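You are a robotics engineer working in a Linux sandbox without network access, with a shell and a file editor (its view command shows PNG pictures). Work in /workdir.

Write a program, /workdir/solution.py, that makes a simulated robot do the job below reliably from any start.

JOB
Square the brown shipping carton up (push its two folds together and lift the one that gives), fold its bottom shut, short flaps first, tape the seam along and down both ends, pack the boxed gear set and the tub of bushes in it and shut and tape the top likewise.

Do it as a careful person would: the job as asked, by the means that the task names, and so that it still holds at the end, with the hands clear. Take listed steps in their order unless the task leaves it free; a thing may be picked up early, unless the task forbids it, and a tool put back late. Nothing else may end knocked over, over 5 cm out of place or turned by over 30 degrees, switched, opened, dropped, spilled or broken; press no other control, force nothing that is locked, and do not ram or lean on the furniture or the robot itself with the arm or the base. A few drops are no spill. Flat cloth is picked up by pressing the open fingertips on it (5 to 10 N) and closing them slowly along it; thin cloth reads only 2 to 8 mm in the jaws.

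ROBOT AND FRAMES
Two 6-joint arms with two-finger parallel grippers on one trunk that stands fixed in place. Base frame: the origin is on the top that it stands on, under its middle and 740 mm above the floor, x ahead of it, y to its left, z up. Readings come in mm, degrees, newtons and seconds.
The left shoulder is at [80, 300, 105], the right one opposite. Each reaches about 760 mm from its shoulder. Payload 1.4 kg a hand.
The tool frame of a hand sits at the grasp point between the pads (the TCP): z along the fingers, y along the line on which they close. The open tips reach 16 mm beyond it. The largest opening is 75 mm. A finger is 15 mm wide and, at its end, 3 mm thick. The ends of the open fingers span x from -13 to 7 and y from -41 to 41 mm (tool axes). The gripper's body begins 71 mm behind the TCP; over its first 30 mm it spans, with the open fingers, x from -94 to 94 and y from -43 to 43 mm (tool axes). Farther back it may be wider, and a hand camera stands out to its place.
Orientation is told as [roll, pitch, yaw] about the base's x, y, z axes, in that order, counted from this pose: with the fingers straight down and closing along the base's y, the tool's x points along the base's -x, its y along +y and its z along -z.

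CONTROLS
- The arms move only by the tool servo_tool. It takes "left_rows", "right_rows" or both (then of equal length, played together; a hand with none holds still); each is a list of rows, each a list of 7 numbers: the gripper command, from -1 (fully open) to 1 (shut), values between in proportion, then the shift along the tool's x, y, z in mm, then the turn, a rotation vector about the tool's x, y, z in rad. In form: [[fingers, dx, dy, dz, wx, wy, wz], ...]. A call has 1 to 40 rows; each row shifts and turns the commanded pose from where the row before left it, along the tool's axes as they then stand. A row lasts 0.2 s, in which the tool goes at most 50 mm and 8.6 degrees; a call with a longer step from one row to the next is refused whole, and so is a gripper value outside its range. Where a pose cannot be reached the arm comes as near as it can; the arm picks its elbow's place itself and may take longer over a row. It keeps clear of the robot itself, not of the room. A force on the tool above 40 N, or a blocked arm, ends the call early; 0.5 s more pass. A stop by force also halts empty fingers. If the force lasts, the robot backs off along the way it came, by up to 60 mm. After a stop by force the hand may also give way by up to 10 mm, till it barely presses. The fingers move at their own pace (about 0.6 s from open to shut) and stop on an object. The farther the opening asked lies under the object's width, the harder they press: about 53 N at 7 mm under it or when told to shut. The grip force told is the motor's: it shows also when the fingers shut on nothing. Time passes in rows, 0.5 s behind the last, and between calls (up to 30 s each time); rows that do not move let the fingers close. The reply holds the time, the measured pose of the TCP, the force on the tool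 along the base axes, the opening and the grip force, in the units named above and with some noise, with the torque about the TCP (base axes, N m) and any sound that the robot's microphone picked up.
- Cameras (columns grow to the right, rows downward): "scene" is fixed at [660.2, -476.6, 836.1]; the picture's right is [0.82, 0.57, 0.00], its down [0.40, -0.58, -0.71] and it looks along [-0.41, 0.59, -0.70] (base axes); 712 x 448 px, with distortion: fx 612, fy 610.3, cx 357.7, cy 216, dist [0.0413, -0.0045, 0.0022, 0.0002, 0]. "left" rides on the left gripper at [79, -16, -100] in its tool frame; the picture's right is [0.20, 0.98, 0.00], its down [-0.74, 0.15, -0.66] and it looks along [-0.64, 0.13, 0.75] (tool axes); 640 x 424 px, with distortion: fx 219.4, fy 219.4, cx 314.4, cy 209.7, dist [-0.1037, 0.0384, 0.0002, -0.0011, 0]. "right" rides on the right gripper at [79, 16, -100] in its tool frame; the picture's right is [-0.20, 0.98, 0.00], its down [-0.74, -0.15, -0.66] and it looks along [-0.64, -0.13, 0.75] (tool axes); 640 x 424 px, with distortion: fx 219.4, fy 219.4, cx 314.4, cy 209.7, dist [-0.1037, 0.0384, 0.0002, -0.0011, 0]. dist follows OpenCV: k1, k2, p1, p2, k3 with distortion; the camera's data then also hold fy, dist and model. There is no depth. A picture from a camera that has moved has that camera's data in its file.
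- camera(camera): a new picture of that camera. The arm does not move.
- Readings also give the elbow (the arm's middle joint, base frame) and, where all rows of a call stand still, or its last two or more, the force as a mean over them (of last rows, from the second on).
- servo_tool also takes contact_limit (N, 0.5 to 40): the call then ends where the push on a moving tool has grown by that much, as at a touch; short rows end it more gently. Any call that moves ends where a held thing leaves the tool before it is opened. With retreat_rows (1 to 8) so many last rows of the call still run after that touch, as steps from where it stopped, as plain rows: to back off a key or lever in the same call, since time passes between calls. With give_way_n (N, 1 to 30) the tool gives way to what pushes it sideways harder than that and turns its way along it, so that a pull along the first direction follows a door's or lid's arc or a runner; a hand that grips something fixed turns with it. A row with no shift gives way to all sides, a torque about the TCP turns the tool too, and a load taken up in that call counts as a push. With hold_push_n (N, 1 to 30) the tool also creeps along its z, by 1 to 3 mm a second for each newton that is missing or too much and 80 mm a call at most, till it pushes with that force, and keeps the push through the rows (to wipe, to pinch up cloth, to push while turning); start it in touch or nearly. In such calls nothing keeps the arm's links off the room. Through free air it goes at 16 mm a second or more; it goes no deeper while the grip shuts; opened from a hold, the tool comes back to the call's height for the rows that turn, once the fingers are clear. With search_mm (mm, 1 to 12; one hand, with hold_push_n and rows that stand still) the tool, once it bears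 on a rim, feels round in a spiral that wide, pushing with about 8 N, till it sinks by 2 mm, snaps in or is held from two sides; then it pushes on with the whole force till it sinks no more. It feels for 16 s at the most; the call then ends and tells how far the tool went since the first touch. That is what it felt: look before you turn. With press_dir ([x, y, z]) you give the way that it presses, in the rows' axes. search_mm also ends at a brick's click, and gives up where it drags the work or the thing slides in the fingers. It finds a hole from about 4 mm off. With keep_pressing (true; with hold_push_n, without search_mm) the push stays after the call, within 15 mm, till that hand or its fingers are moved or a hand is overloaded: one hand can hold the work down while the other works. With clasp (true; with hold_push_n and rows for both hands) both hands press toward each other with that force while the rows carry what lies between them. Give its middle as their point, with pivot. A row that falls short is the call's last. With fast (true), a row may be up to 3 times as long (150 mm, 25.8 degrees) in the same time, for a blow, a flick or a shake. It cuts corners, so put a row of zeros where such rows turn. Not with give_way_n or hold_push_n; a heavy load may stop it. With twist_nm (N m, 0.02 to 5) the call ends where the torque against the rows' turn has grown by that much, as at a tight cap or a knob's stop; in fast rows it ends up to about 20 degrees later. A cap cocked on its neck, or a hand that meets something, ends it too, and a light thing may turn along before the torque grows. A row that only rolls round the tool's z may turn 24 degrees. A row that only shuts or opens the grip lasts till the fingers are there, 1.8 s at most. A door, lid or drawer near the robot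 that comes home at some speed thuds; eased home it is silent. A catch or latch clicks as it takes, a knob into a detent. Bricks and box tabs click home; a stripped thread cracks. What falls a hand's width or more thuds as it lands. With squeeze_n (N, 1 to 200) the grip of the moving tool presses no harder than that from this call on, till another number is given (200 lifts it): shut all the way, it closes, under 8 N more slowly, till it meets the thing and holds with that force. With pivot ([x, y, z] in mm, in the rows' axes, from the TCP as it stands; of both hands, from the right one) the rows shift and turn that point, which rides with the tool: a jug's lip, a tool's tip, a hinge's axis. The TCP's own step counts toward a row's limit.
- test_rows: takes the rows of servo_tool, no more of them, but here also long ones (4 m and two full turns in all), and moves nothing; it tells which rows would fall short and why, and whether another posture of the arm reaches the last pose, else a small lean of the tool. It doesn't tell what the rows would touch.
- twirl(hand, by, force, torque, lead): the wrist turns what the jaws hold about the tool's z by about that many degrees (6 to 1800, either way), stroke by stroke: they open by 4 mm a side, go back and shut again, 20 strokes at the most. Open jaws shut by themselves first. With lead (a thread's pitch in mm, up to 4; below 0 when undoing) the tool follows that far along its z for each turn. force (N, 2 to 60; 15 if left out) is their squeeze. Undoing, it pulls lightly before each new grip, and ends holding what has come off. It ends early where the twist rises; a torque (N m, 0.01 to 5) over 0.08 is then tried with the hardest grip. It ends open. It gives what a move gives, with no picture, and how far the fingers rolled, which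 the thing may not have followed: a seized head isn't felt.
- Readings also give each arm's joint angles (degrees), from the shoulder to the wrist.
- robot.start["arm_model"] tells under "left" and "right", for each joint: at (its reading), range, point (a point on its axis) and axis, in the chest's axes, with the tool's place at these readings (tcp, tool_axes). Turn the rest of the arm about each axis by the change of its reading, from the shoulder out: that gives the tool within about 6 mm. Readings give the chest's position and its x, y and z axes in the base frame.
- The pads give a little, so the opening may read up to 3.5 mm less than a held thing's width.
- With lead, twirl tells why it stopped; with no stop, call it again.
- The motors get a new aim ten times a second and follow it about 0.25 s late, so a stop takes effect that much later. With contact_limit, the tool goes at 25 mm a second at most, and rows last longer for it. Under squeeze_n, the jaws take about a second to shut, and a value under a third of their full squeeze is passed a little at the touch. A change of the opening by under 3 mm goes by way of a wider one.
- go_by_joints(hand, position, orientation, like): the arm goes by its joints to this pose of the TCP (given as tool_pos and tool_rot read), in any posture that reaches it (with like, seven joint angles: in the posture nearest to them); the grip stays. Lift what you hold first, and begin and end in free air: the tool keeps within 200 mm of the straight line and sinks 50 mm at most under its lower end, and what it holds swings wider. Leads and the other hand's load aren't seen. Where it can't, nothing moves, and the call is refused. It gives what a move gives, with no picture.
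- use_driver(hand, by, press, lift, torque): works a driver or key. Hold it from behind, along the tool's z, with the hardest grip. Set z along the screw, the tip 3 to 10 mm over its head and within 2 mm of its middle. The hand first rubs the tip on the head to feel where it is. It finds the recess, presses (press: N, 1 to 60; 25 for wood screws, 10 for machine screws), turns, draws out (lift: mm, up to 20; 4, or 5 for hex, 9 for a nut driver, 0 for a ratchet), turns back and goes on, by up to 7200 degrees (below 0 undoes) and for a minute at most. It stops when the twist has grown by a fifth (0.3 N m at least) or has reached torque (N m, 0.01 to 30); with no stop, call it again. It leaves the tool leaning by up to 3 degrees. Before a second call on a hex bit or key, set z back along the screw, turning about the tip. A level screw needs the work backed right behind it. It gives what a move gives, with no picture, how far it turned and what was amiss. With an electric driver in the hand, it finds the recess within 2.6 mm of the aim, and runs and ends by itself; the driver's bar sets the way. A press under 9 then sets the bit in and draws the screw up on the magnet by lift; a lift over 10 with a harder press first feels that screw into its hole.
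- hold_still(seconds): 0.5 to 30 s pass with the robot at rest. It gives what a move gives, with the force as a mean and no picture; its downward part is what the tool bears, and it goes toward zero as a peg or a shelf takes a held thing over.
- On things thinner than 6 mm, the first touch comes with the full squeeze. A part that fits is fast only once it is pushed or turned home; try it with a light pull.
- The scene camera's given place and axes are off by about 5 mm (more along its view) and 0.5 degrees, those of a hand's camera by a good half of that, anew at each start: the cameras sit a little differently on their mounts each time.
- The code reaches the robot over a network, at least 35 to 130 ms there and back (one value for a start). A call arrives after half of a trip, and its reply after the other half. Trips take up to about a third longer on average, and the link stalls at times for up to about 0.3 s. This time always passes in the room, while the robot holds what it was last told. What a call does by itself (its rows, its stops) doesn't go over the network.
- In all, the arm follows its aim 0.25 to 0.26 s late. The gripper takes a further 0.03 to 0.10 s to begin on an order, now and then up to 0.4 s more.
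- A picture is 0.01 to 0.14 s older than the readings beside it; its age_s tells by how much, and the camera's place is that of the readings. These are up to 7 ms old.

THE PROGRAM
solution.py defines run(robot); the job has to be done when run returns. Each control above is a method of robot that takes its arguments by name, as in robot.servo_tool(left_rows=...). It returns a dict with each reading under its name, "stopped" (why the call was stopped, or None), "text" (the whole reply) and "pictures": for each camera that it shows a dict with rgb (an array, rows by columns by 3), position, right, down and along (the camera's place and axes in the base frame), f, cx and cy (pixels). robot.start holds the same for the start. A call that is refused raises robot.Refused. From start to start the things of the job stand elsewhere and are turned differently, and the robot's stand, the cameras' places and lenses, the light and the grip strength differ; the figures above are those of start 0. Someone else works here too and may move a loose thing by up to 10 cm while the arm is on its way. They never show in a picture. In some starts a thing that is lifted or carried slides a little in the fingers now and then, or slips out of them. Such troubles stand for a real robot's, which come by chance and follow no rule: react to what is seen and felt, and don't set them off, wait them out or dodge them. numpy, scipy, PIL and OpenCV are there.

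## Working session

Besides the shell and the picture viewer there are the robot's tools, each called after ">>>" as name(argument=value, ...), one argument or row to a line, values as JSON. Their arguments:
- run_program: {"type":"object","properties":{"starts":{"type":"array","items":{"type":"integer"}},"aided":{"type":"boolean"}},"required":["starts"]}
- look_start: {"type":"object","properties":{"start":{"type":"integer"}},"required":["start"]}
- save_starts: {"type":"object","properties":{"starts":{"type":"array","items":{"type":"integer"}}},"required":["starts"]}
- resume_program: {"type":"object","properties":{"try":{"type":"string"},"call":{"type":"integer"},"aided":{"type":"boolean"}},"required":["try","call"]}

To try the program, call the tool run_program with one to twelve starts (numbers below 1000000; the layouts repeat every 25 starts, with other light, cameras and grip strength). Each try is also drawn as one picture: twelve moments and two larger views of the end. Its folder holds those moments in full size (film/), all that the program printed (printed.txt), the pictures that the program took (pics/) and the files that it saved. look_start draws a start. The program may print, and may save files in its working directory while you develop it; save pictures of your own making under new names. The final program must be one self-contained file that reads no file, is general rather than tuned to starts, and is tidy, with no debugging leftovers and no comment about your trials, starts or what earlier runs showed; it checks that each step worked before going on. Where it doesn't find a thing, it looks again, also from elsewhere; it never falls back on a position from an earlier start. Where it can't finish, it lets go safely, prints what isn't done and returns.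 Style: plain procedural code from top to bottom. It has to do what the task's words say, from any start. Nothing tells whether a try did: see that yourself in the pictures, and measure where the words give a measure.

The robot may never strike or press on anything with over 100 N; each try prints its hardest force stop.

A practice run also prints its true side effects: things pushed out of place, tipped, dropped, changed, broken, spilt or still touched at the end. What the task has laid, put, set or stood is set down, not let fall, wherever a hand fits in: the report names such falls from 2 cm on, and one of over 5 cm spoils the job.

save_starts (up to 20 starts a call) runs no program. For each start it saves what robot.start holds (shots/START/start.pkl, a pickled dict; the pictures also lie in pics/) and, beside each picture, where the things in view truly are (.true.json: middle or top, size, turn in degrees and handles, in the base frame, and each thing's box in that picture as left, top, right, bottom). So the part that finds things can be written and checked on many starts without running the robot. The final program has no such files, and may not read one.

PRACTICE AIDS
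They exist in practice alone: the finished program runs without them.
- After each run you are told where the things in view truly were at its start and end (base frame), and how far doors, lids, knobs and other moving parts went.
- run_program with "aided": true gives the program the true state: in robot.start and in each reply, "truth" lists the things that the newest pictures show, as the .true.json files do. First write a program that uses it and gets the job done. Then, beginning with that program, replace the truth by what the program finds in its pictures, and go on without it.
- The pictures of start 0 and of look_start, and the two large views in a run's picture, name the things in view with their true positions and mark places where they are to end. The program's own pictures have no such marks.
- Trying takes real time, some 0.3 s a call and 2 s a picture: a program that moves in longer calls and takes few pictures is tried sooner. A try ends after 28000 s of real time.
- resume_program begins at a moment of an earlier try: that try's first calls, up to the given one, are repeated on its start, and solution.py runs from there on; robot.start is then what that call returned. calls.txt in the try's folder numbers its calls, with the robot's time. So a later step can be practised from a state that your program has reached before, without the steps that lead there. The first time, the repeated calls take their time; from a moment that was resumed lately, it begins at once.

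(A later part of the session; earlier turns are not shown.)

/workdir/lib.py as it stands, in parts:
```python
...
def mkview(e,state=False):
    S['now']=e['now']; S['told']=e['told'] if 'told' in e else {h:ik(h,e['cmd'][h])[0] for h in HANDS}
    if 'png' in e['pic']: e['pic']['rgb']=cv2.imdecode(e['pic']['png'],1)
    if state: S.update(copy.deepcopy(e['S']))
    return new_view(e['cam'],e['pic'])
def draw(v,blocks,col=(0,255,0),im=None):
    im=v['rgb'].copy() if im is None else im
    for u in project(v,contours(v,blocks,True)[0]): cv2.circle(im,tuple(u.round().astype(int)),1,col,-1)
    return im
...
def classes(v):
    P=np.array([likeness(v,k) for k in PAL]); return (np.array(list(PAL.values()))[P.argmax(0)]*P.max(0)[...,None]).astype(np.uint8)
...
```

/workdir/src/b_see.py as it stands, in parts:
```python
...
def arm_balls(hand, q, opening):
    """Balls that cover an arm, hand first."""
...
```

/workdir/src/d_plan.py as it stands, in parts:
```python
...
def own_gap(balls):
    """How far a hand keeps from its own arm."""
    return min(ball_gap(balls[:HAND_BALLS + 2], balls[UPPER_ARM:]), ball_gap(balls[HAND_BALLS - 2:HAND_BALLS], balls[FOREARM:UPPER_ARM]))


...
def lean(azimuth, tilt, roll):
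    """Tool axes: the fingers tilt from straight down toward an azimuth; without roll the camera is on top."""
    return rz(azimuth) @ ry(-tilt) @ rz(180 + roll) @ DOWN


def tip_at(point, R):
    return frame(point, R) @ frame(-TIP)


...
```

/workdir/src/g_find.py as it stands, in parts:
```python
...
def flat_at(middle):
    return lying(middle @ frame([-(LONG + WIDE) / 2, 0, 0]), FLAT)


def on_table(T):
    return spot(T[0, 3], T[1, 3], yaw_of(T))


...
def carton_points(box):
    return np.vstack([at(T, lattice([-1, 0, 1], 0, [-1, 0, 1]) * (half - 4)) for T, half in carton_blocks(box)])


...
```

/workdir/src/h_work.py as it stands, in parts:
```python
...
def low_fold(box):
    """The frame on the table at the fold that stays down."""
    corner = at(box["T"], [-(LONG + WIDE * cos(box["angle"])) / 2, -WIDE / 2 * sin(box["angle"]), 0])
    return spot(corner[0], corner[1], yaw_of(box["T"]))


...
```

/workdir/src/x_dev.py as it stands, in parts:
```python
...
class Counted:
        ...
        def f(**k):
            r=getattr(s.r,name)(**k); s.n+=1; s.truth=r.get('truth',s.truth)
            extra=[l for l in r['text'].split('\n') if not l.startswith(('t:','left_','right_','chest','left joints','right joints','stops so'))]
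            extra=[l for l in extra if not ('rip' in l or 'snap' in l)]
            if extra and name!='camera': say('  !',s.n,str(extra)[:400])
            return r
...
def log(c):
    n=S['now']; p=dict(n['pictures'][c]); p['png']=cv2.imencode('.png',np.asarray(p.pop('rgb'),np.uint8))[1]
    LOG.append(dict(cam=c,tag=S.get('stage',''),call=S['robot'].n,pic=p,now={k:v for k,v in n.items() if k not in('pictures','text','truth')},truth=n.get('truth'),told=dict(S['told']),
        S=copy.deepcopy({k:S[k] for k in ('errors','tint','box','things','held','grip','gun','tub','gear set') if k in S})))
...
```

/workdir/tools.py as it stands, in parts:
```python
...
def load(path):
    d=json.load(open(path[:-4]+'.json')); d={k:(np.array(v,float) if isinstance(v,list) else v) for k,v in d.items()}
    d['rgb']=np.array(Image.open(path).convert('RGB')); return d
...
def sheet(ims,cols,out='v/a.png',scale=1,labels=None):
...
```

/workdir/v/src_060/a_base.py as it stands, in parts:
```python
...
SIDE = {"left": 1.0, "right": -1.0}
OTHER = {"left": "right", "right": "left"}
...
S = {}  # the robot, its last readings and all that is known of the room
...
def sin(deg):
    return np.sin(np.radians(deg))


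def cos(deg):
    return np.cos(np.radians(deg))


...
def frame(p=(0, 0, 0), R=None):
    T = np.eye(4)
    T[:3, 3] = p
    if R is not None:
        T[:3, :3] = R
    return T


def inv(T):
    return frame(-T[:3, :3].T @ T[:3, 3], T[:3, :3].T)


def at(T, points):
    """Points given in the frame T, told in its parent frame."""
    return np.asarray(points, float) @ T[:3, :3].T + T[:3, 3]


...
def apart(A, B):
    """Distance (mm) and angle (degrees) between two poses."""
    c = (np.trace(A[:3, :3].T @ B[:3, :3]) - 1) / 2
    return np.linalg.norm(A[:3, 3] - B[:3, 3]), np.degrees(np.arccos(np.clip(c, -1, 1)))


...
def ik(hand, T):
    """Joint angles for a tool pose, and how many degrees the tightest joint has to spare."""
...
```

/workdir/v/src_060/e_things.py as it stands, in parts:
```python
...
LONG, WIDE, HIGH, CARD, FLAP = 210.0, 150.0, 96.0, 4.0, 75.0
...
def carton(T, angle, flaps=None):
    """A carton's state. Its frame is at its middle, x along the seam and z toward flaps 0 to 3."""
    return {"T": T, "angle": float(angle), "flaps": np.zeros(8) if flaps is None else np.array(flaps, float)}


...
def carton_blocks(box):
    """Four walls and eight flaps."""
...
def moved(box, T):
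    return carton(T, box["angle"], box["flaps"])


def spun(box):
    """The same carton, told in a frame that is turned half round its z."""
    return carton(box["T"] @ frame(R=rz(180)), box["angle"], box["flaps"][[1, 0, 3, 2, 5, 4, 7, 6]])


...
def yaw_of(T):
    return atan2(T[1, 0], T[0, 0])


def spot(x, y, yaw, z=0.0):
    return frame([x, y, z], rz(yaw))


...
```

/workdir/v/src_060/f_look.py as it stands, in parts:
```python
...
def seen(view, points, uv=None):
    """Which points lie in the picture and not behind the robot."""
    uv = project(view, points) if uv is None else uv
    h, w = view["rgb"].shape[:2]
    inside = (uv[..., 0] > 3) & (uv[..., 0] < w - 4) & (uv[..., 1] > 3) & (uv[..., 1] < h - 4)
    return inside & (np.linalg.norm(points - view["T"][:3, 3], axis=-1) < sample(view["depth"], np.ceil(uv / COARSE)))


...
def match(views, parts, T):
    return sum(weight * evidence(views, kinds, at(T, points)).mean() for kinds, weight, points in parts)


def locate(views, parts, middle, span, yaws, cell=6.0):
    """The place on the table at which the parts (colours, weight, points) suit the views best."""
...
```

```bash
cd /workdir && cat src/p_job.py src/x_dev.py lib.py p.py
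```

```text
# ---------------------------------------------------------------- the job

def plan_places():
    """Choose where to square, turn and tape the carton: as far out as the table and the leaflet allow."""
    side = np.sign(S["box"]["T"][1, 0])

    def fits(T, a, b, bearing):
        rim = np.column_stack([at(T, border(a, b, 5)), np.zeros(32)])
        return block_gaps(rim, POLE + S["things"].get("leaflet", [])).min() > 12 and inside_table(at(T, [bearing, 0, 0])) > 0

    for t in np.linspace(0, 1, 11):
        S["station"] = spot(250 - 49 * t, 90 + 45 * t, 40 + 10 * t)
        if fits(S["station"], END, WIDE / 2 + CARD, END):
            break
    for x in np.arange(235, 199, -5):
        S["bench"] = spot(x, 72 * side, 90 * side)
        if fits(S["bench"], (LONG + WIDE) / 2, HIGH / 2 + FLAP, 0) and inside_table([x + 75, 0, 0]) > 0:
            break
    S["work area"] = [block(S["bench"], [-265, -135, 0], [220, 135, 200]), block(np.eye(4), [90, -130, 0], [x + 160, 265, 200]),
                      block(S["station"], [-280, -45, 0], [0, 45, 200]), block(S["station"], [-130, -100, 0], [150, 100, 200])]
    S["packer"] = {"gear set": "left" if S["gear set"][1, 3] > 40 else "right", "tub": "left"}
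    say('places', S["station"][:2, 3], x)  #D


def clear_table():
    """Put the goods out of the way, each in reach of the hand that will pack it."""
    plan_places()
    for name in sorted(GOODS, key=lambda name: max(best_grip(h, name, S[name], False)[1] for h in HANDS) < 8):
        hand_to(S["packer"][name], name, True, S["work area"])


def square():
    for _ in range(7):
        box = observe([lying(low_fold(S["box"]), a) for a in (FLAT, 65, 45, 95, 25)])
        far, angle = apart(on_table(box["T"]), S["bench"])
        if box["angle"] > 73:
            return
        if box["angle"] < 10 and (far > 14 or angle > 5):
            drag_flat(S["bench"])
        else:
            square_up()
    raise Trouble("the walls do not stay up")


def bring_carton(place, within=8.0, degrees=4.0):
    """Carry the carton till it is seen at the place."""
    for _ in range(4):
        T = S["box"]["T"]
        by = wrap(2 * (yaw_of(place) - yaw_of(T))) / 2
        if np.linalg.norm((place - T)[:2, 3]) < within and abs(by) < degrees:
            return
        carry(*place[:2, 3], by)
        observe()
        within, degrees = within + 3, degrees + 1
    raise Trouble("the carton does not come to its place")


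def stand_carton(up):
    """Turn the carton between the hands till its bottom (up is 1) or its top (-1) is up."""
    place = spot(S["bench"][0, 3], 85, 90)
    for _ in range(4):
        if up * S["box"]["T"][2, 2] > 0.5:
            return
        bring_carton(place, 22, 5)
        before, axis = S["box"], up * S["box"]["T"][:3, 2]
        quarter_turn(-np.sign(axis[0]) if abs(axis[0]) > 0.5 else 1, place)
        observe([before])
    raise Trouble("the carton does not turn over")


def fold_bottom():
    stand_carton(1)
    bring_carton(S["station"], 14, 6)
    for _ in range(3):
        if S["box"]["flaps"][:2].min() < 80:
            fold_short((0, 1), 146)
            observe()
            bring_carton(S["station"], 14, 6)
        fold_long((2, 3))
        if observe()["flaps"][2:4].min() > 36:
            return
    raise Trouble("the flaps do not stay folded")


def fold_top():
    observe()
    bring_carton(S["station"], 14, 6)
    for _ in range(3):
        if S["box"]["flaps"][4:6].min() < 65:
            fold_short((4, 5), 130)
            observe()
            bring_carton(S["station"], 14, 6)
        fold_long((6, 7))
        if observe()["flaps"][6:].min() > 36:
            return
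    raise Trouble("the flaps do not stay folded")


def tape():
    bring_carton(S["station"], 10, 4)
    hand_to("left", "gun")
    pick("left", "gun", True)
    bring_gun()
    measure_grip()
    hold_flaps()
    tape_seam()
    note_carton(bent(S["box"], upper_flaps(S["box"]), 90))
    put("left", S["gun"])
    return_gun()
    observe()


def turn_over():
    stand_carton(-1)
    bring_carton(S["station"], 14, 5)


def return_gun():
    place = S["gun's place"]
    far, angle = apart(S["gun"], place)
    if far > 25 or angle > 12:
        hand = "left" if place[1, 3] > 0 else "right"
        hand_to(hand, "gun", False)
        pick(hand, "gun", False)
        put(hand, place)


STEPS = [("find the things", look_round), ("clear the table's middle", clear_table), ("square the carton up", square),
         ("fold the bottom shut", fold_bottom), ("tape the bottom", tape), ("turn the carton over", turn_over),
         ("pack the gear set", lambda: pack(S["packer"]["gear set"], "gear set", 0)), ("pack the tub", lambda: pack("left", "tub", 180)),
         ("fold the top shut", fold_top), ("tape the top", tape)]

import pickle, time, copy, sys, traceback
np.set_printoptions(suppress=True,linewidth=220,precision=1)
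LOG=[]; OUT=open('out.txt','w')
def say(*a): print(*a,file=OUT); OUT.flush()
class Counted:
    def __init__(s,robot,n=0): s.r=robot; s.n=n; s.start=robot.start; s.Refused=robot.Refused; s.truth=robot.start.get('truth')
    def __getattr__(s,name):
        def f(**k):
            r=getattr(s.r,name)(**k); s.n+=1; s.truth=r.get('truth',s.truth)
            extra=[l for l in r['text'].split('\n') if not l.startswith(('t:','left_','right_','chest','left joints','right joints','stops so'))]
            extra=[l for l in extra if not ('rip' in l or 'snap' in l)]
            if extra and name!='camera': say('  !',s.n,str(extra)[:400])
            return r
        return f
def mark(name):
    pickle.dump((S['robot'].n,{k:v for k,v in S.items() if k not in('robot',)}),open(f'state_{name}.pkl','wb')); say('MARK',name,'call',S['robot'].n,'t',S['now']['t'])
def restore(robot,path):
    n,st=pickle.load(open(path,'rb')); S.update(st); S['robot']=Counted(robot,n)
def snap(*cams,tag=''):
    for c in cams:
        r=S['robot'].camera(camera=c); p=dict(r['pictures'][c])
        LOG.append(dict(cam=c,tag=tag,pic=p,now={k:v for k,v in S['now'].items() if k not in('pictures','text','truth')},truth=r.get('truth'),told=dict(S['told'])))
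    return p
def dump(): pickle.dump(LOG,open('log.pkl','wb'))
def truth(): return {t['name'].replace('brown shipping carton','c'):t for t in S['robot'].truth}
def tell(tag=''):
    T=truth(); s=''
    for n in sorted(T):
        t=T[n]
        if 'now' in t and (abs(t['now'])>1 and 'back wall' not in n): s+=' '+''.join(w[0] for w in n.split()[1:])+'=%.1f'%t['now']
        elif n=='c' or (n=='red tape gun' and t['centre'][2]>32): s+=f" {n[:3]}{[int(x) for x in t['centre']]} y{t.get('yaw')} t{t.get('tilt')}"
    say('   T',tag,s)
def show(h,tag=''):
    n=S['now']; tip=frame(S['tip'][h]); A=aim(h)@tip; T=tool(h)@tip
    extra=[l for l in n['text'].split('\n') if not l.startswith(('t:','left_','right_','chest','left joints','right joints','stops so'))]
    say(tag,S['robot'].n,n['t'],h[0],'aim',A[:3,3].round(0),'d',(T-A)[:3,3].round(1),'push',felt_push(h).round(1),n[h+'_opening'],extra or '')
def cal9():
    for h in HANDS:
        z=np.load(f'/workdir/v/cal9_{h}.npy').reshape(8,6); S['errors'][h]=z[[0,2,3,4,5,6,7,1]]
LIMIT=2400
def watchdog():
    import threading, os, faulthandler
    def bark():
        say('WATCHDOG'); faulthandler.dump_traceback(file=OUT); OUT.flush()
        try: dump()
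        finally: os._exit(3)
    t=threading.Timer(LIMIT,bark); t.daemon=True; t.start(); return t
def run(robot):
    dog=watchdog(); t0=time.time()
    try: trial(robot)
    except Exception: say(''.join(l[:150]+'\n' for l in traceback.format_exc().split('\n') if '^^' not in l)[-900:])
    dump(); dog.cancel(); say('real',round(time.time()-t0))
def ang():
    T=truth(); return [T[n]['now'] for n in ('c left wall','c right wall') if n in T][0]

WALLS=['left','right','front','back']
def true_box(T=None):
    T=T or truth(); names=[f'c {w} wall' for w in WALLS]+[f'c {w} {e} flap' for e in ('bottom','top') for w in WALLS]; names[2]='c'
    old=S.setdefault('tb',dict(a=2.,f=np.zeros(8)))
    for n in names[:2]:
        if n in T: old['a']=T[n]['now']
    if names[3] in T: old['a']=180-T[names[3]]['now']
    for k in range(8):
        if names[4+k] in T: old['f'][k]=T[names[4+k]]['now']
    B=carton_blocks(carton(np.eye(4),old['a'],old['f'])); I=[i for i,n in enumerate(names) if n in T]
    P=np.array([B[i][0][:3,3] for i in I]); Q=np.array([T[names[i]]['centre'] for i in I])
    R=Rotation.align_vectors(Q-Q.mean(0),P-P.mean(0))[0].as_matrix()
    return carton(frame(Q.mean(0)-R@P.mean(0),R),old['a'],old['f'])
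def like(b,guess):
    return min([b,spun(b)],key=lambda c:apart(c['T'],guess['T'])[1])
def tell(tag=''):
    b=true_box(); b=like(b,S['box']) if 'box' in S else b
    e=Rotation.from_matrix(b['T'][:3,:3]).as_euler('xyz',degrees=True)
    say('   T',tag,b['T'][:3,3].round(0),'rpy',e.round(0),'a',round(b['angle'],1),b['flaps'].round(0))
def true_find(guess=None):
    return note_carton(like(true_box(),guess or S['box']))
_through=through
def through(paths,pushes=None,**o):
    n=max(len(p) for p in paths.values()); m=S.get('split')
    if not m or n<=m+2: return _through(paths,pushes,**o)
    for i in range(0,n,m):
        ok=_through({h:p[i:i+m] for h,p in paths.items()},pushes and {h:(p[i:i+m] if np.ndim(p)==2 else p) for h,p in pushes.items()},**o)
        S.get('each',lambda:[show(h,' .') for h in paths])()
        [snap(c) for c in S.get('cams',['scene'])]; tell()
    return ok
def onwalls(pair=(0,1)):
    b=like(true_box(),S['box'])
    say('  on',*[at(inv(wall_frames(b)[k]),tip(h)).round(0) for h,k in facing_walls(b,pair).items()])
def gun(h='left'):
    T=truth(); t=T.get('red tape gun')
    if t:
        G=tool(h)@inv(S['grip']); say('   G centre',at(inv(G),t['centre']).round(0),'handle',at(inv(G),t['handles'][0]).round(0),'torques',(felt_torques(h)*100).round(0))
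def others():
    for n,t in truth().items():
        if not n.startswith(('c','blue','boxed','tub','red tape gun')): say('   O',t)
def true_grip(h='left'):
    t=truth()['red tape gun']; G=tool(h)@inv(S['grip']); c=at(inv(G),t['centre']); d=c-at(inv(G),t['handles'][0])
    R=ry(atan2(-d[2],d[0])); in_hand(h,inv(frame(c-R@[0,0,29],R))@S['grip'])
def log(c):
    n=S['now']; p=dict(n['pictures'][c]); p['png']=cv2.imencode('.png',np.asarray(p.pop('rgb'),np.uint8))[1]
    LOG.append(dict(cam=c,tag=S.get('stage',''),call=S['robot'].n,pic=p,now={k:v for k,v in n.items() if k not in('pictures','text','truth')},truth=n.get('truth'),told=dict(S['told']),
        S=copy.deepcopy({k:S[k] for k in ('errors','tint','box','things','held','grip','gun','tub','gear set') if k in S})))
def snap(*cams,tag=''): return take(*cams)


def judge(b,share):
    if b is None: return say('   V none')
    t=like(true_box(),b); 
    say('   V',round(share,2),b['T'][:3,3].round(0),'yaw',round(yaw_of(b['T'])),'a',round(b['angle']),b['flaps'].round(0),'| err',(b['T']-t['T'])[:3,3].round(0),round(apart(b['T'],t['T'])[1],1),round(b['angle']-t['angle'],1),(b['flaps']-t['flaps']).round(0).astype(int))
def steps(robot,first=0,last=99,state=None):
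    if state: restore(robot,f'/workdir/runs/{state}/state_{first}.pkl')
    else:
        begin(Counted(robot)); draw_postures()
        for h in HANDS: anchor(h)
    for k,(name,step) in list(enumerate(STEPS))[first:last]:
        S['stage']=k; step(); mark(k+1)
import glob,pickle,numpy as np
for f in sorted(glob.glob('/workdir/src/[a-w]_*.py')): exec(open(f).read())
np.set_printoptions(suppress=True,precision=1,linewidth=200)
class Fake:
    def __init__(s,k): s.start=pickle.load(open(f'/workdir/shots/{k}/start.pkl','rb'))
TIP=np.array([0,0,15.])
def chk(h,T,w=0,ign=('arm','table')):
    q,sp=ik(h,T); return q.round(0),round(sp),round(room(h,ign,width=w)(q))
begin(Fake(9))
import itertools
def search(h,pts,boxes,azs,tilts,rolls,width=0,top=6,daz=None):
    out=[]
    shapes=[carton_blocks(b) if isinstance(b,dict) else b for b in boxes]
    daz=daz if daz is not None else [0]*len(pts)
    for az,t,r in itertools.product(azs,tilts,rolls):
        worst=None
        for p,sh,d in zip(pts,shapes,daz):
            T=tip_at(p,lean(az+d,t,r))
            if ik(h,T)[1]<0: worst=None;break
            e=ease(h,T,sh,width); worst=e if worst is None else np.minimum(worst,e)
        if worst is not None: out.append((round(worst.min()),az,t,r,worst.round(0)))
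    out.sort(key=lambda o:-o[0])
    for o in out[:top]: print('  ',h,*o)

def say(*a): print(*a)
import copy
def mkview(e,state=False):
    S['now']=e['now']; S['told']=e['told'] if 'told' in e else {h:ik(h,e['cmd'][h])[0] for h in HANDS}
    if 'png' in e['pic']: e['pic']['rgb']=cv2.imdecode(e['pic']['png'],1)
    if state: S.update(copy.deepcopy(e['S']))
    return new_view(e['cam'],e['pic'])
def draw(v,blocks,col=(0,255,0),im=None):
    im=v['rgb'].copy() if im is None else im
    for u in project(v,contours(v,blocks,True)[0]): cv2.circle(im,tuple(u.round().astype(int)),1,col,-1)
    return im
from tools import sheet
import time
PAL={'table':(40,90,120),'card':(200,150,90),'white':(255,255,255),'red':(255,0,0),'orange':(255,140,0),'blue':(0,0,255)}
def classes(v):
    P=np.array([likeness(v,k) for k in PAL]); return (np.array(list(PAL.values()))[P.argmax(0)]*P.max(0)[...,None]).astype(np.uint8)
def crop(v,im,p,r,size=240):
    u=project(v,np.array(p,float)); k=size/2/(r*v['f']/np.linalg.norm(v['T'][:3,3]-p))
    return cv2.warpAffine(im,np.array([[k,0,size/2-k*u[0]],[0,k,size/2-k*u[1]]]),(size,size),flags=cv2.INTER_CUBIC),lambda P:(project(v,P)-u)*k+size/2
def cropdraw(v,p,r,blocks,size=240,more=None):
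    im,f=crop(v,v['rgb'],p,r,size)
    for B,col in ((more,(255,0,255)),(blocks,(0,255,0))):
        if B is not None:
            for u in f(contours(v,B,True)[0]): cv2.circle(im,tuple(u.round().astype(int)),1,col,-1)
    return im
from tools import *
import os,sys
if os.path.exists("v/a.png"): os.remove("v/a.png")
d=sorted(glob.glob('runs/'+os.environ.get('R','')+'*'))[-1]; L=pickle.load(open(d+'/log.pkl','rb'))
cols=int(sys.argv[1]); sc=float(sys.argv[2]); I=eval(sys.argv[3]) if len(sys.argv)>3 else range(len(L))
sheet([L[i]['pic']['rgb'] if 'rgb' in L[i]['pic'] else cv2.imdecode(L[i]['pic']['png'],1) for i in I],cols,scale=sc,labels=[f"{i%len(L)} {L[i].get('tag','')} {L[i].get('call','')}" for i in I])
```

```bash
cd /workdir && cat runs/061_start9/out.txt | tail -30 | cut -c1-220; echo; tail -45 runs/061_start0/out.txt | cut -c1-220; nproc; free -g
```

```text
move gear set right [ 340. -260.] 90
find gear set [ 345.7 -101.5] 88 [3.7 1.8 0.2] 0.79 0.84
move tub left [320. 480.] 180
find tub [134.5 -47.8] 0 [ 0. -2.  0.] 0.49 0.74
MARK 2 call 84 t 165.9
   V 0.98 [219. 220.   7.] yaw 89 a 2 [ 0.  0.  0. -0.  0.  0.  0.  0.] | err [4. 5. 0.] 0.7 0.0 [0 0 0 0 0 0 0 0]
 95 194.0 l aim [235.  32.  11.] d [-1.5 13.9  0.1] push [-0.1 -4.  -6.7] 74.8 
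   V 0.98 [234.  92.   7.] yaw 93 a 2 [ 0. -0.  0.  0.  0. -0.  0. -0.] | err [4. 5. 0.] 0.5 -0.0 [0 0 0 0 0 0 0 0]
 110 214.8 l aim [235.  72.  11.] d [-2.   7.5  1. ] push [ 0.2 -3.4 -6.6] 74.6 
   V 0.92 [233.  83.   7.] yaw 93 a 2 [ 0. -0. -0.  0.  0. -0. -0. -0.] | err [4. 5. 0.] 0.5 -0.0 [0 0 0 0 0 0 0 0]
  ! 121 ["left hand out of reach, approached as far as the arm can: row 2 (row 2: the arm would meet the robot's body; short by 3.0 mm and 0.0 degrees)"]
  S['stage']=k; step(); mark(k+1)
  File "solution.py", line 1993, in square
    square_up()
  File "solution.py", line 1312, in square_up
    straight({lifter: lifting(at(fold, [380, 0, 3]), 15, 8), stop: stopping(at(fold, [-12, 0, 3]), 30)}, 6)
  File "solution.py", line 393, in straight
    through({h: [between(start[h], T, (i + 1) / n) for i in range(n)] for h, T in goals.items()}, pushes, **options)
  File "solution.py", line 2164, in through
    if not m or n<=m+2: return _through(paths,pushes,**o)
  File "solution.py", line 385, in through
    follow({h: [q for q, _ in path] for h, path in solved.items()}, pushes, **options)
  File "solution.py", line 377, in follow
    send(told, **options)
  File "solution.py", line 361, in send
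    raise Trouble("the robot stopped short (%s)" % (S["now"]["stopped"] or "out of reach"))
<run_path>.Trouble: the robot stopped short (out of reach)


real 253

easiest right 33 [90. 58. 80.]
slack 0.4
  on [-18. -11.  -0.] [17. -3.  1.]
  on [-17.  -9.  -1.] [16. -2.  0.]
   T  [238.  80.  80.] rpy [90. -1. 88.] a 87.8 [ 0. -0.  0.  0. -0. -0.  0. -0.]
   V 0.88 [236.  85.  79.] yaw 90 a 89 [-0. -0. -2.  0. -1.  0.  0.  0.] | err [-2.  3.  0.] 0.4 0.8 [ 0  0 -2  0 -1  0  0  0]
easiest left 30 [-65.  58. -80.]
slack 5.2
  on [ -0. -10.   0.] [ 7. -5. -9.]
  on [  7. -11.  -1.] [ 12.  -5. -11.]
   T  [234.  85. 124.] rpy [-0. -0. 81.] a 101.7 [ 1. -0.  0.  0. -0. -0.  2. -1.]
   V 0.14 [218. 143. 123.] yaw 106 a 89 [ -0. -28.   9.  -3.  -0.   0.  -1.   0.] | err [-16.  59.  -1.] 24.7 -11.0 [ -2 -28   9  -3   0   0  -3   1]
   V 0.6 [235.  88. 123.] yaw 84 a 100 [ 1.  0.  7.  0. -0.  0.  2. -0.] | err [ 1.  4. -1.] 2.2 -0.2 [0 0 7 0 0 0 0 1]
easiest left 25 [-75.  50. -35.]
easiest right 25 [ 75.  58. -90.]
slack 3.0
  on [  0. -11.  15.] [14. -4. 18.]
  on [ 80. -10.  18.] [14. -6. 18.]
   T  [266.  64. 131.] rpy [-2.  4. 14.] a 121.8 [ 1. -0.  0.  0. -0. -0.  1. -1.]
   V 0.85 [264.  67. 122.] yaw 18 a 99 [ 1.  1. -3.  1.  2.  0.  1. -0.] | err [-2.  5. -2.] 1.0 -1.2 [-1  1 -3  1  2  0  0  0]
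easiest left 19 [-90.  58. -35.]
easiest right 24 [  75.   58. -135.]
slack 9.9
  on [ 7. -5. 14.] [-12.  -5.  22.]
  on [-4. -5. 11.] [-31.  -7.  27.]
   T  [255.  81. 124.] rpy [-0.  0. 49.] a 54.8 [ 1. -0.  0.  0. -0. -0.  1.  0.]
   V 0.26 [282. 127. 121.] yaw 58 a 95 [ 4. 94. 89.  3.  2.  0.  0. -0.] | err [20. 44. -3.] 8.7 27.7 [ 3 94 89  3  2  0 -1  0]
   V 0.28 [240. 154. 121.] yaw 121 a 86 [-10.  91.  -2. 102.   0.   0.   0.  -1.] | err [-21.  71.  -3.] 72.5 19.1 [-11  91  -2 102   0   0  -1  -1]
Traceback (most recent call last):
  File "solution.py", line 2134, in run
    try: trial(robot)
  File "solution.py", line 2201, in trial
    def trial(robot): steps(robot)
  File "solution.py", line 2200, in steps
    S['stage']=k; step(); mark(k+1)
  File "solution.py", line 2025, in fold_bottom
    bring_carton(S["station"], 14, 6)
  File "solution.py", line 2005, in bring_carton
    observe()
  File "solution.py", line 1247, in observe
    raise Trouble("the carton is not seen as it should be")
<run_path>.Trouble: the carton is not seen as it should be


real 407
2
               total        used        free      shared  buff/cache   available
Mem:               3           0           3           0           0           3
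Swap:              0           0           0
```

View /workdir/start0/pics/000_scene.png

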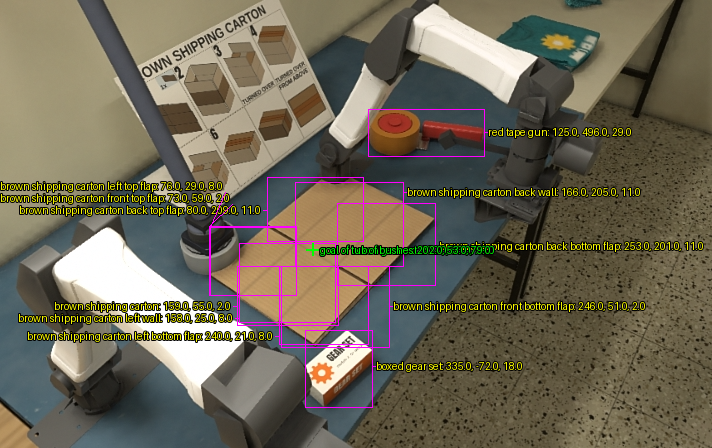

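```bash
cd /workdir && grep -h "V 0\|reach" runs/061_start{0,6,24}/out.txt | cut -c1-200 | head -24; cat > t15.py <<'E'
from lib import *
def poses(x,y,yaw):
    fold=low_fold(flat_at(spot(x,y,yaw))); along=fold[:3,0]
    lifter = "left" if along[1] > 0 else "right"
    stop, s = OTHER[lifter], SIDE[lifter]
    def lifting(point, tilt, skew=0.0): return tip_at(point, lean(yaw + 180 - s * skew, tilt, -90 * s))
    def stopping(point, tilt): return tip_at(point, lean(yaw, tilt, 90 * s))
    def straddling(angle, off=0.0):
        top = 2 * CARD + WIDE * sin(angle)
        wall = (CARD + (top - 19 - CARD) * cos(angle)) / sin(angle)
        point = at(fold, [LONG + wall - 15.3 + 0.7 * off, 0, top - 9.5 + 0.7 * off])
        return tip_at(point, lean(yaw_of(fold) + 180, 32, -90 * SIDE[lifter]))
    P=[(lifter,lifting(at(fold,[385,0,35]),15,8)),(lifter,lifting(at(fold,[380,0,3]),15,8)),(lifter,lifting(at(fold,[346,0,2]),15,8)),
       (lifter,lifting(at(fold,[350,0,88]),-14)),(lifter,lifting(at(fold,[334,0,90]),-5)),(lifter,lifting(at(fold,[178,0,138]),-5)),(lifter,straddling(61,30)),(lifter,straddling(138)),
       (stop,stopping(at(fold,[-20,0,35]),30)),(stop,stopping(at(fold,[-9,0,0]),24)),(stop,stopping(at(fold,[-9,0,0]),52))]
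    return P
if __name__=='__main__':
  for x,y,yaw in [(233,83,93),(235,72,90),(215,72,90),(215,50,90),(215,30,90),(200,30,90),(215,10,90),(235,30,90)]:
    P=poses(x,y,yaw)
    print(x,y,yaw,'spare',[round(ik(h,T)[1]) for h,T in P],'own',[round(own_gap(arm_balls(h,ik(h,T)[0],0))) for h,T in P], ik(*P[1])[0])
E
python3 t15.py
```

```text
   V 0.93 [162. 132.   7.] yaw 88 a 2 [-0.  0.  0.  0. -0. -0.  0. -0.] | err [-1.  2.  0.] 0.5 0.0 [0 0 0 0 0 0 0 0]
   V 0.98 [225.  82.   7.] yaw 90 a 2 [ 0. -0.  0.  0. -0. -0.  0.  0.] | err [-1.  3.  0.] 0.6 -0.0 [0 0 0 0 0 0 0 0]
   V 0.98 [225.  82.   7.] yaw 90 a 2 [-0.  0. -0.  0. -0.  0.  0.  0.] | err [-2.  3.  0.] 0.6 -0.0 [0 0 0 0 0 0 0 0]
   V 0.98 [226.  82.   7.] yaw 90 a 2 [-0. -0.  0.  0. -0. -0.  0.  0.] | err [-1.  3.  0.] 0.6 -0.0 [0 0 0 0 0 0 0 0]
   V 0.93 [224.  -1.  79.] yaw 89 a 91 [ 0. -1. -1.  1. -1.  0. -0.  0.] | err [-1.  2.  0.] 0.4 1.3 [ 0 -1 -1  1 -1  0  0  0]
   V 0.88 [236.  85.  79.] yaw 90 a 89 [-0. -0. -2.  0. -1.  0.  0.  0.] | err [-2.  3.  0.] 0.4 0.8 [ 0  0 -2  0 -1  0  0  0]
   V 0.14 [218. 143. 123.] yaw 106 a 89 [ -0. -28.   9.  -3.  -0.   0.  -1.   0.] | err [-16.  59.  -1.] 24.7 -11.0 [ -2 -28   9  -3   0   0  -3   1]
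   V 0.6 [235.  88. 123.] yaw 84 a 100 [ 1.  0.  7.  0. -0.  0.  2. -0.] | err [ 1.  4. -1.] 2.2 -0.2 [0 0 7 0 0 0 0 1]
   V 0.85 [264.  67. 122.] yaw 18 a 99 [ 1.  1. -3.  1.  2.  0.  1. -0.] | err [-2.  5. -2.] 1.0 -1.2 [-1  1 -3  1  2  0  0  0]
   V 0.26 [282. 127. 121.] yaw 58 a 95 [ 4. 94. 89.  3.  2.  0.  0. -0.] | err [20. 44. -3.] 8.7 27.7 [ 3 94 89  3  2  0 -1  0]
   V 0.28 [240. 154. 121.] yaw 121 a 86 [-10.  91.  -2. 102.   0.   0.   0.  -1.] | err [-21.  71.  -3.] 72.5 19.1 [-11  91  -2 102   0   0  -1  -1]
   V 0.94 [ 133. -171.    7.] yaw -100 a 2 [ 0. -0.  0.  0. -0. -0.  0.  0.] | err [12.  2.  0.] 0.8 -0.0 [0 0 0 0 0 0 0 0]
   V 0.98 [198. -83.   7.] yaw -98 a 2 [ 0.  0.  0.  0. -0. -0.  0.  0.] | err [12.  4.  0.] 1.3 -0.0 [0 0 0 0 0 0 0 0]
   V 0.84 [210. -74.   7.] yaw -91 a 2 [ 0.  0.  0.  0. -0. -0. -0. -0.] | err [12.  4.  0.] 0.9 -0.0 [0 0 0 0 0 0 0 0]
  ! 115 ["right hand out of reach, approached as far as the arm can: row 6 (row 6: the arm would meet the robot's body; short by 5.0 mm and 1.0 degrees)"]
    raise Trouble("the robot stopped short (%s)" % (S["now"]["stopped"] or "out of reach"))
<run_path>.Trouble: the robot stopped short (out of reach)
   V 0.85 [ 128. -198.    7.] yaw -102 a 2 [ 0. -0.  0. -0.  0.  0.  0.  0.] | err [6. 0. 0.] 2.0 -0.0 [0 0 0 0 0 0 0 0]
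   V 0.87 [186. -84.   7.] yaw -100 a 2 [ 0.  0. -0.  0.  0.  0. -0.  0.] | err [4. 2. 0.] 1.1 -0.0 [0 0 0 0 0 0 0 0]
   V 0.81 [206. -77.   7.] yaw -93 a 2 [ 0.  0.  0.  0. -0.  0. -0.  0.] | err [3. 2. 0.] 1.7 -0.0 [0 0 0 0 0 0 0 0]
  ! 118 ["right hand out of reach, approached as far as the arm can: row 6 (row 6: the arm would meet the robot's body; short by 13.0 mm and 1.0 degrees)"]
    raise Trouble("the robot stopped short (%s)" % (S["now"]["stopped"] or "out of reach"))
<run_path>.Trouble: the robot stopped short (out of reach)
233 83 93 spare [27, 36, 37, 12, 14, 1, 12, 47, 44, 43, 31] own [14, 2, 8, 66, 68, 116, 68, 121, 93, 88, 55] [  6.9  -6.1 137.1  52.2 -14.7  12.4]
235 72 90 spare [28, 36, 39, 13, 15, 1, 13, 46, 40, 39, 27] own [25, 15, 21, 72, 74, 115, 73, 120, 82, 78, 42] [  3.1  -3.1 134.4  51.7 -14.7  11.5]
215 72 90 spare [27, 36, 36, 12, 14, 1, 12, 47, 37, 35, 23] own [9, -4, 4, 66, 68, 116, 67, 122, 72, 66, 26] [  3.4  -7.7 138.5  52.3 -14.7  11.8]
215 50 90 spare [28, 36, 36, 11, 14, 0, 16, 48, 36, 33, 24] own [12, 0, 15, 80, 82, 116, 83, 124, 55, 55, 23] [ -2.7  -8.2 138.9  50.7 -14.9   5.5]
215 30 90 spare [30, 36, 37, 11, 14, -1, 19, 49, 36, 33, 26] own [19, 8, 29, 93, 96, 116, 97, 126, 41, 48, 14] [ -8.2  -8.2 138.9  49.3 -15.   -0.2]
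200 30 90 spare [29, 33, 34, 10, 14, 0, 19, 50, 33, 30, 23] own [9, -3, 20, 91, 94, 118, 95, 128, 34, 39, 4] [ -8.9 -11.9 141.8  49.8 -15.   -0.9]
215 10 90 spare [31, 36, 38, 10, 14, -3, 22, 49, 36, 32, 28] own [29, 19, 44, 106, 110, 116, 99, 127, 28, 34, 2] [-13.6  -7.8 138.5  47.7 -14.9  -5.8]
235 30 90 spare [31, 39, 41, 11, 15, -2, 19, 48, 40, 37, 31] own [33, 25, 42, 97, 100, 114, 97, 123, 52, 61, 28] [ -7.5  -3.6 134.8  48.9 -15.    0.5]
```

```bash
cd /workdir && cat > t15b.py <<'E'
from lib import *
for x,y,off in [(200,72,28),(200,60,28),(200,50,28),(190,60,28),(215,60,28),(235,60,15)]:
  for skew in (8,20,-10):
    yaw=90;s=1;fold=low_fold(flat_at(spot(x+off,y,yaw)))
    def lifting(point, tilt, skew=0.0): return tip_at(point, lean(yaw + 180 - s * skew, tilt, -90 * s))
    P=[lifting(at(fold,[385,0,35]),15,skew),lifting(at(fold,[380,0,3]),15,skew),lifting(at(fold,[360,0,3]),15,skew),lifting(at(fold,[360,0,3]),15,8),lifting(at(fold,[356,0,50]),7,0)]
    print(x,y,off,skew,[round(own_gap(arm_balls('left',ik('left',T)[0],0))) for T in P])
E
python3 t15b.py; cat t14.py | head -40
```

```text
200 72 28 8 [19, 8, 11, 11, 37]
200 72 28 20 [27, 17, 15, 11, 37]
200 72 28 -10 [22, 10, 18, 11, 37]
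200 60 28 8 [20, 9, 14, 14, 43]
200 60 28 20 [25, 16, 17, 14, 43]
200 60 28 -10 [26, 14, 25, 14, 43]
200 50 28 8 [22, 11, 19, 19, 49]
200 50 28 20 [25, 16, 19, 19, 49]
200 50 28 -10 [30, 19, 31, 19, 49]
190 60 28 8 [12, 0, 6, 6, 38]
190 60 28 20 [17, 6, 7, 6, 38]
190 60 28 -10 [19, 6, 18, 6, 38]
215 60 28 8 [32, 24, 28, 28, 52]
215 60 28 20 [37, 30, 31, 28, 52]
215 60 28 -10 [37, 27, 36, 28, 52]
235 60 15 8 [37, 30, 34, 34, 57]
235 60 15 20 [43, 37, 38, 34, 57]
235 60 15 -10 [42, 33, 42, 34, 57]
from lib import *
import lib,json,sys
def layout(k):
    T={}
    for c in ('scene','left','right'):
        for t in json.load(open(f'shots/{k}/pics/000_{c}.true.json'))['things']: T[t['name']]=t
    for d in glob.glob(f'runs/0[6-9]*_start{k}/log.pkl'):
        for e in pickle.load(open(d,'rb'))[:26]:
            for t in e['truth'] or []: T.setdefault(t['name'],t)
    begin(Fake(k)); t=T['brown shipping carton inside']; B=t['yaw']<0
    m=spot(*t['top'][:2],t['yaw'])@spot(75,43,0); note_carton(flat_at(m))
    for n,tn,d in (('gear set','boxed gear set',None),('tub','tub of bushes',None),('gun','red tape gun',spot(200,-480,10) if B else spot(130,520,-170)),('leaflet','carton leaflet',spot(-165,220,90))):
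        note(n,spot(*T[tn]['centre'][:2],T[tn]['yaw']*(n!='tub')) if tn in T else d if d is not None else spot(150,-200,0))
    e=({14:350,21:350,17:300}).get(k,400)
    S['table']=(spot(300,-60 if k==22 else -170,0),np.array([350,600])) if B else (spot(e-350,220,0),np.array([350,600]))
    for h in HANDS: S['aim'][h]=HOME
    return m
if __name__=='__main__':
    def pick_(h,n,w): in_hand(h,n,best_grip(h,n,S[n],w)[0]); print('   ease',round(best_grip(h,n,S[n],w)[1]),end='')
    def put_(h,p): n=S['holds'][h]; empty(h); note(n,p)
    lib.pick=pick_; lib.put=put_; lib.say=lambda *a:print(' |',*a[1:],end='')
    for k in eval(sys.argv[1]):
        m=layout(k); t=time.time(); print(k,end='')
        try:
            clear_table()
            note_carton(carton(shifted(S['station'],123*EZ),90,[90,90,45,45,0,0,0,0])); hand_to('left','gun'); print(' L',round(best_grip('left','gun',S['gun'],True)[1]),end='')
        except Trouble as e: print(' FAIL',e,end='')
        print(' t',round(time.time()-t))
```

```bash
cd /workdir && cat > t16.py <<'E'
from lib import *
L=pickle.load(open('runs/061_start0/log.pkl','rb'))
print([(i,e['cam'][0],e['call']) for i,e in enumerate(L) if e['tag']==3])
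ims=[]
I=[i for i,e in enumerate(L) if e['tag']==3][3:9]
for i in I:
    v=mkview(L[i],True); ims+=[v['rgb'],classes(v)]
sheet(ims,4,scale=0.6)
E
python3 t16.py
```

```text
[(45, 's', 174), (46, 'l', 175), (47, 'r', 176), (48, 's', 187), (49, 'l', 188), (50, 'r', 189), (51, 's', 192), (52, 'l', 193), (53, 'r', 194), (54, 's', 204), (55, 'l', 205), (56, 'r', 206), (57, 's', 215), (58, 'l', 216), (59, 'r', 217), (60, 's', 220), (61, 'l', 221), (62, 'r', 222)]
```

View /workdir/v/a.png

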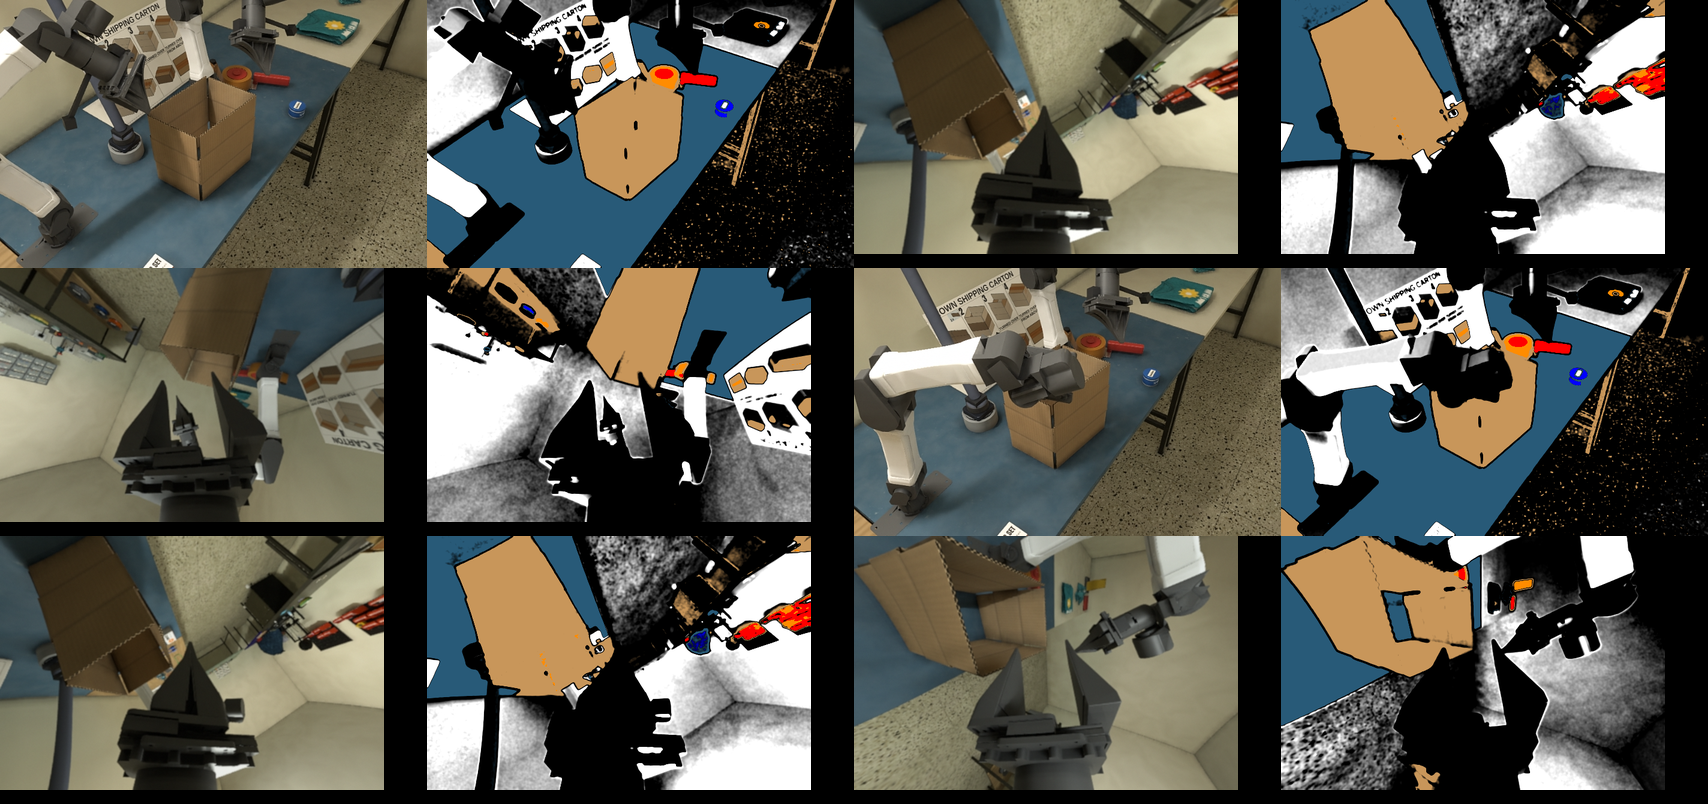

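```bash
cd /workdir && cat >> lib.py <<'E'
WALLS=['left','right','front','back']
def true_box_of(es,guess):
    T={}
    for e in es: T.update({t['name'].replace('brown shipping carton','c'):t for t in e['truth']})
    names=[f'c {w} wall' for w in WALLS]+[f'c {w} {e} flap' for e in ('bottom','top') for w in WALLS]; names[2]='c'
    a=2.; f=np.zeros(8)
    for n in names[:2]:
        if n in T: a=T[n]['now']
    if names[3] in T: a=180-T[names[3]]['now']
    for k in range(8): f[k]=T[names[4+k]]['now'] if names[4+k] in T else (90 if guess['flaps'][k]>60 else 0)
    B=carton_blocks(carton(np.eye(4),a,f)); I=[i for i,n in enumerate(names) if n in T]
    P=np.array([B[i][0][:3,3] for i in I]); Q=np.array([T[names[i]]['centre'] for i in I])
    R=Rotation.align_vectors(Q-Q.mean(0),P-P.mean(0))[0].as_matrix()
    b=carton(frame(Q.mean(0)-R@P.mean(0),R),a,f)
    return min([b,spun(b)],key=lambda c:apart(c['T'],guess['T'])[1])
def groups(run):
    L=pickle.load(open(f'runs/{run}/log.pkl','rb')); G=[]
    for i,e in enumerate(L):
        e['i']=i
        if G and e['call']==G[-1][-1]['call']+1 and e['cam']!='scene': G[-1].append(e)
        else: G.append([e])
    return G
def err(b,t): return f"{(b['T']-t['T'])[:3,3].round(0)} {apart(b['T'],t['T'])[1]:.1f} a{b['angle']-t['angle']:.1f} {(b['flaps']-t['flaps']).round(0).astype(int)}"
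E
cat > t16.py <<'E'
from lib import *
for g in groups('061_start0'):
    if g[0]['i']!=48: continue
    views=[mkview(e,True) for e in g]; box=S['box']; t=true_box_of(g,box)
    here=on_table(box['T']); parts=[("card orange", 1.0, at(inv(here), carton_points(box)))]
    print(box['T'],t['T'])
    there=locate(views,parts,here[:2,3],(110,110),yaw_of(here)+np.arange(-33,34,3))
    for T in (here,on_table(t['T']),there):
        print(T[:2,3],yaw_of(T),match(views,parts,T),[(match([v],parts,T).round(2),seen(v,at(T,parts[0][2])).mean().round(2)) for v in views])
    sheet([draw(v,carton_blocks(moved(box,there@inv(here)@box['T'])),im=draw(v,carton_blocks(box),(255,0,255))) for v in views]+[np.dstack([np.clip(cv2.resize(v['depth'],None,fx=4,fy=4)/5,0,255)]*3).astype(np.uint8) for v in views],3,scale=0.7)
E
python3 t16.py
```

```text
[[  0.  -1.   0. 235.]
 [  1.   0.  -0.  85.]
 [  0.   0.   1. 123.]
 [  0.   0.   0.   1.]] [[  0.1  -1.   -0.  234.2]
 [  1.    0.1   0.   84. ]
 [ -0.   -0.    1.  124. ]
 [  0.    0.    0.    1. ]]
[235.  85.] 90.0 0.5611843846394975 [(np.float64(0.77), np.float64(0.99)), (np.float64(0.54), np.float64(0.98)), (np.float64(0.31), np.float64(0.88))]
[234.2  84. ] 81.66878795200549 0.5020347247316636 [(np.float64(0.78), np.float64(0.98)), (np.float64(0.41), np.float64(0.98)), (np.float64(0.38), np.float64(0.84))]
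[211. 139.] 102.0 0.7022559891369634 [(np.float64(0.82), np.float64(0.96)), (np.float64(0.54), np.float64(0.71)), (np.float64(0.52), np.float64(0.89))]
```

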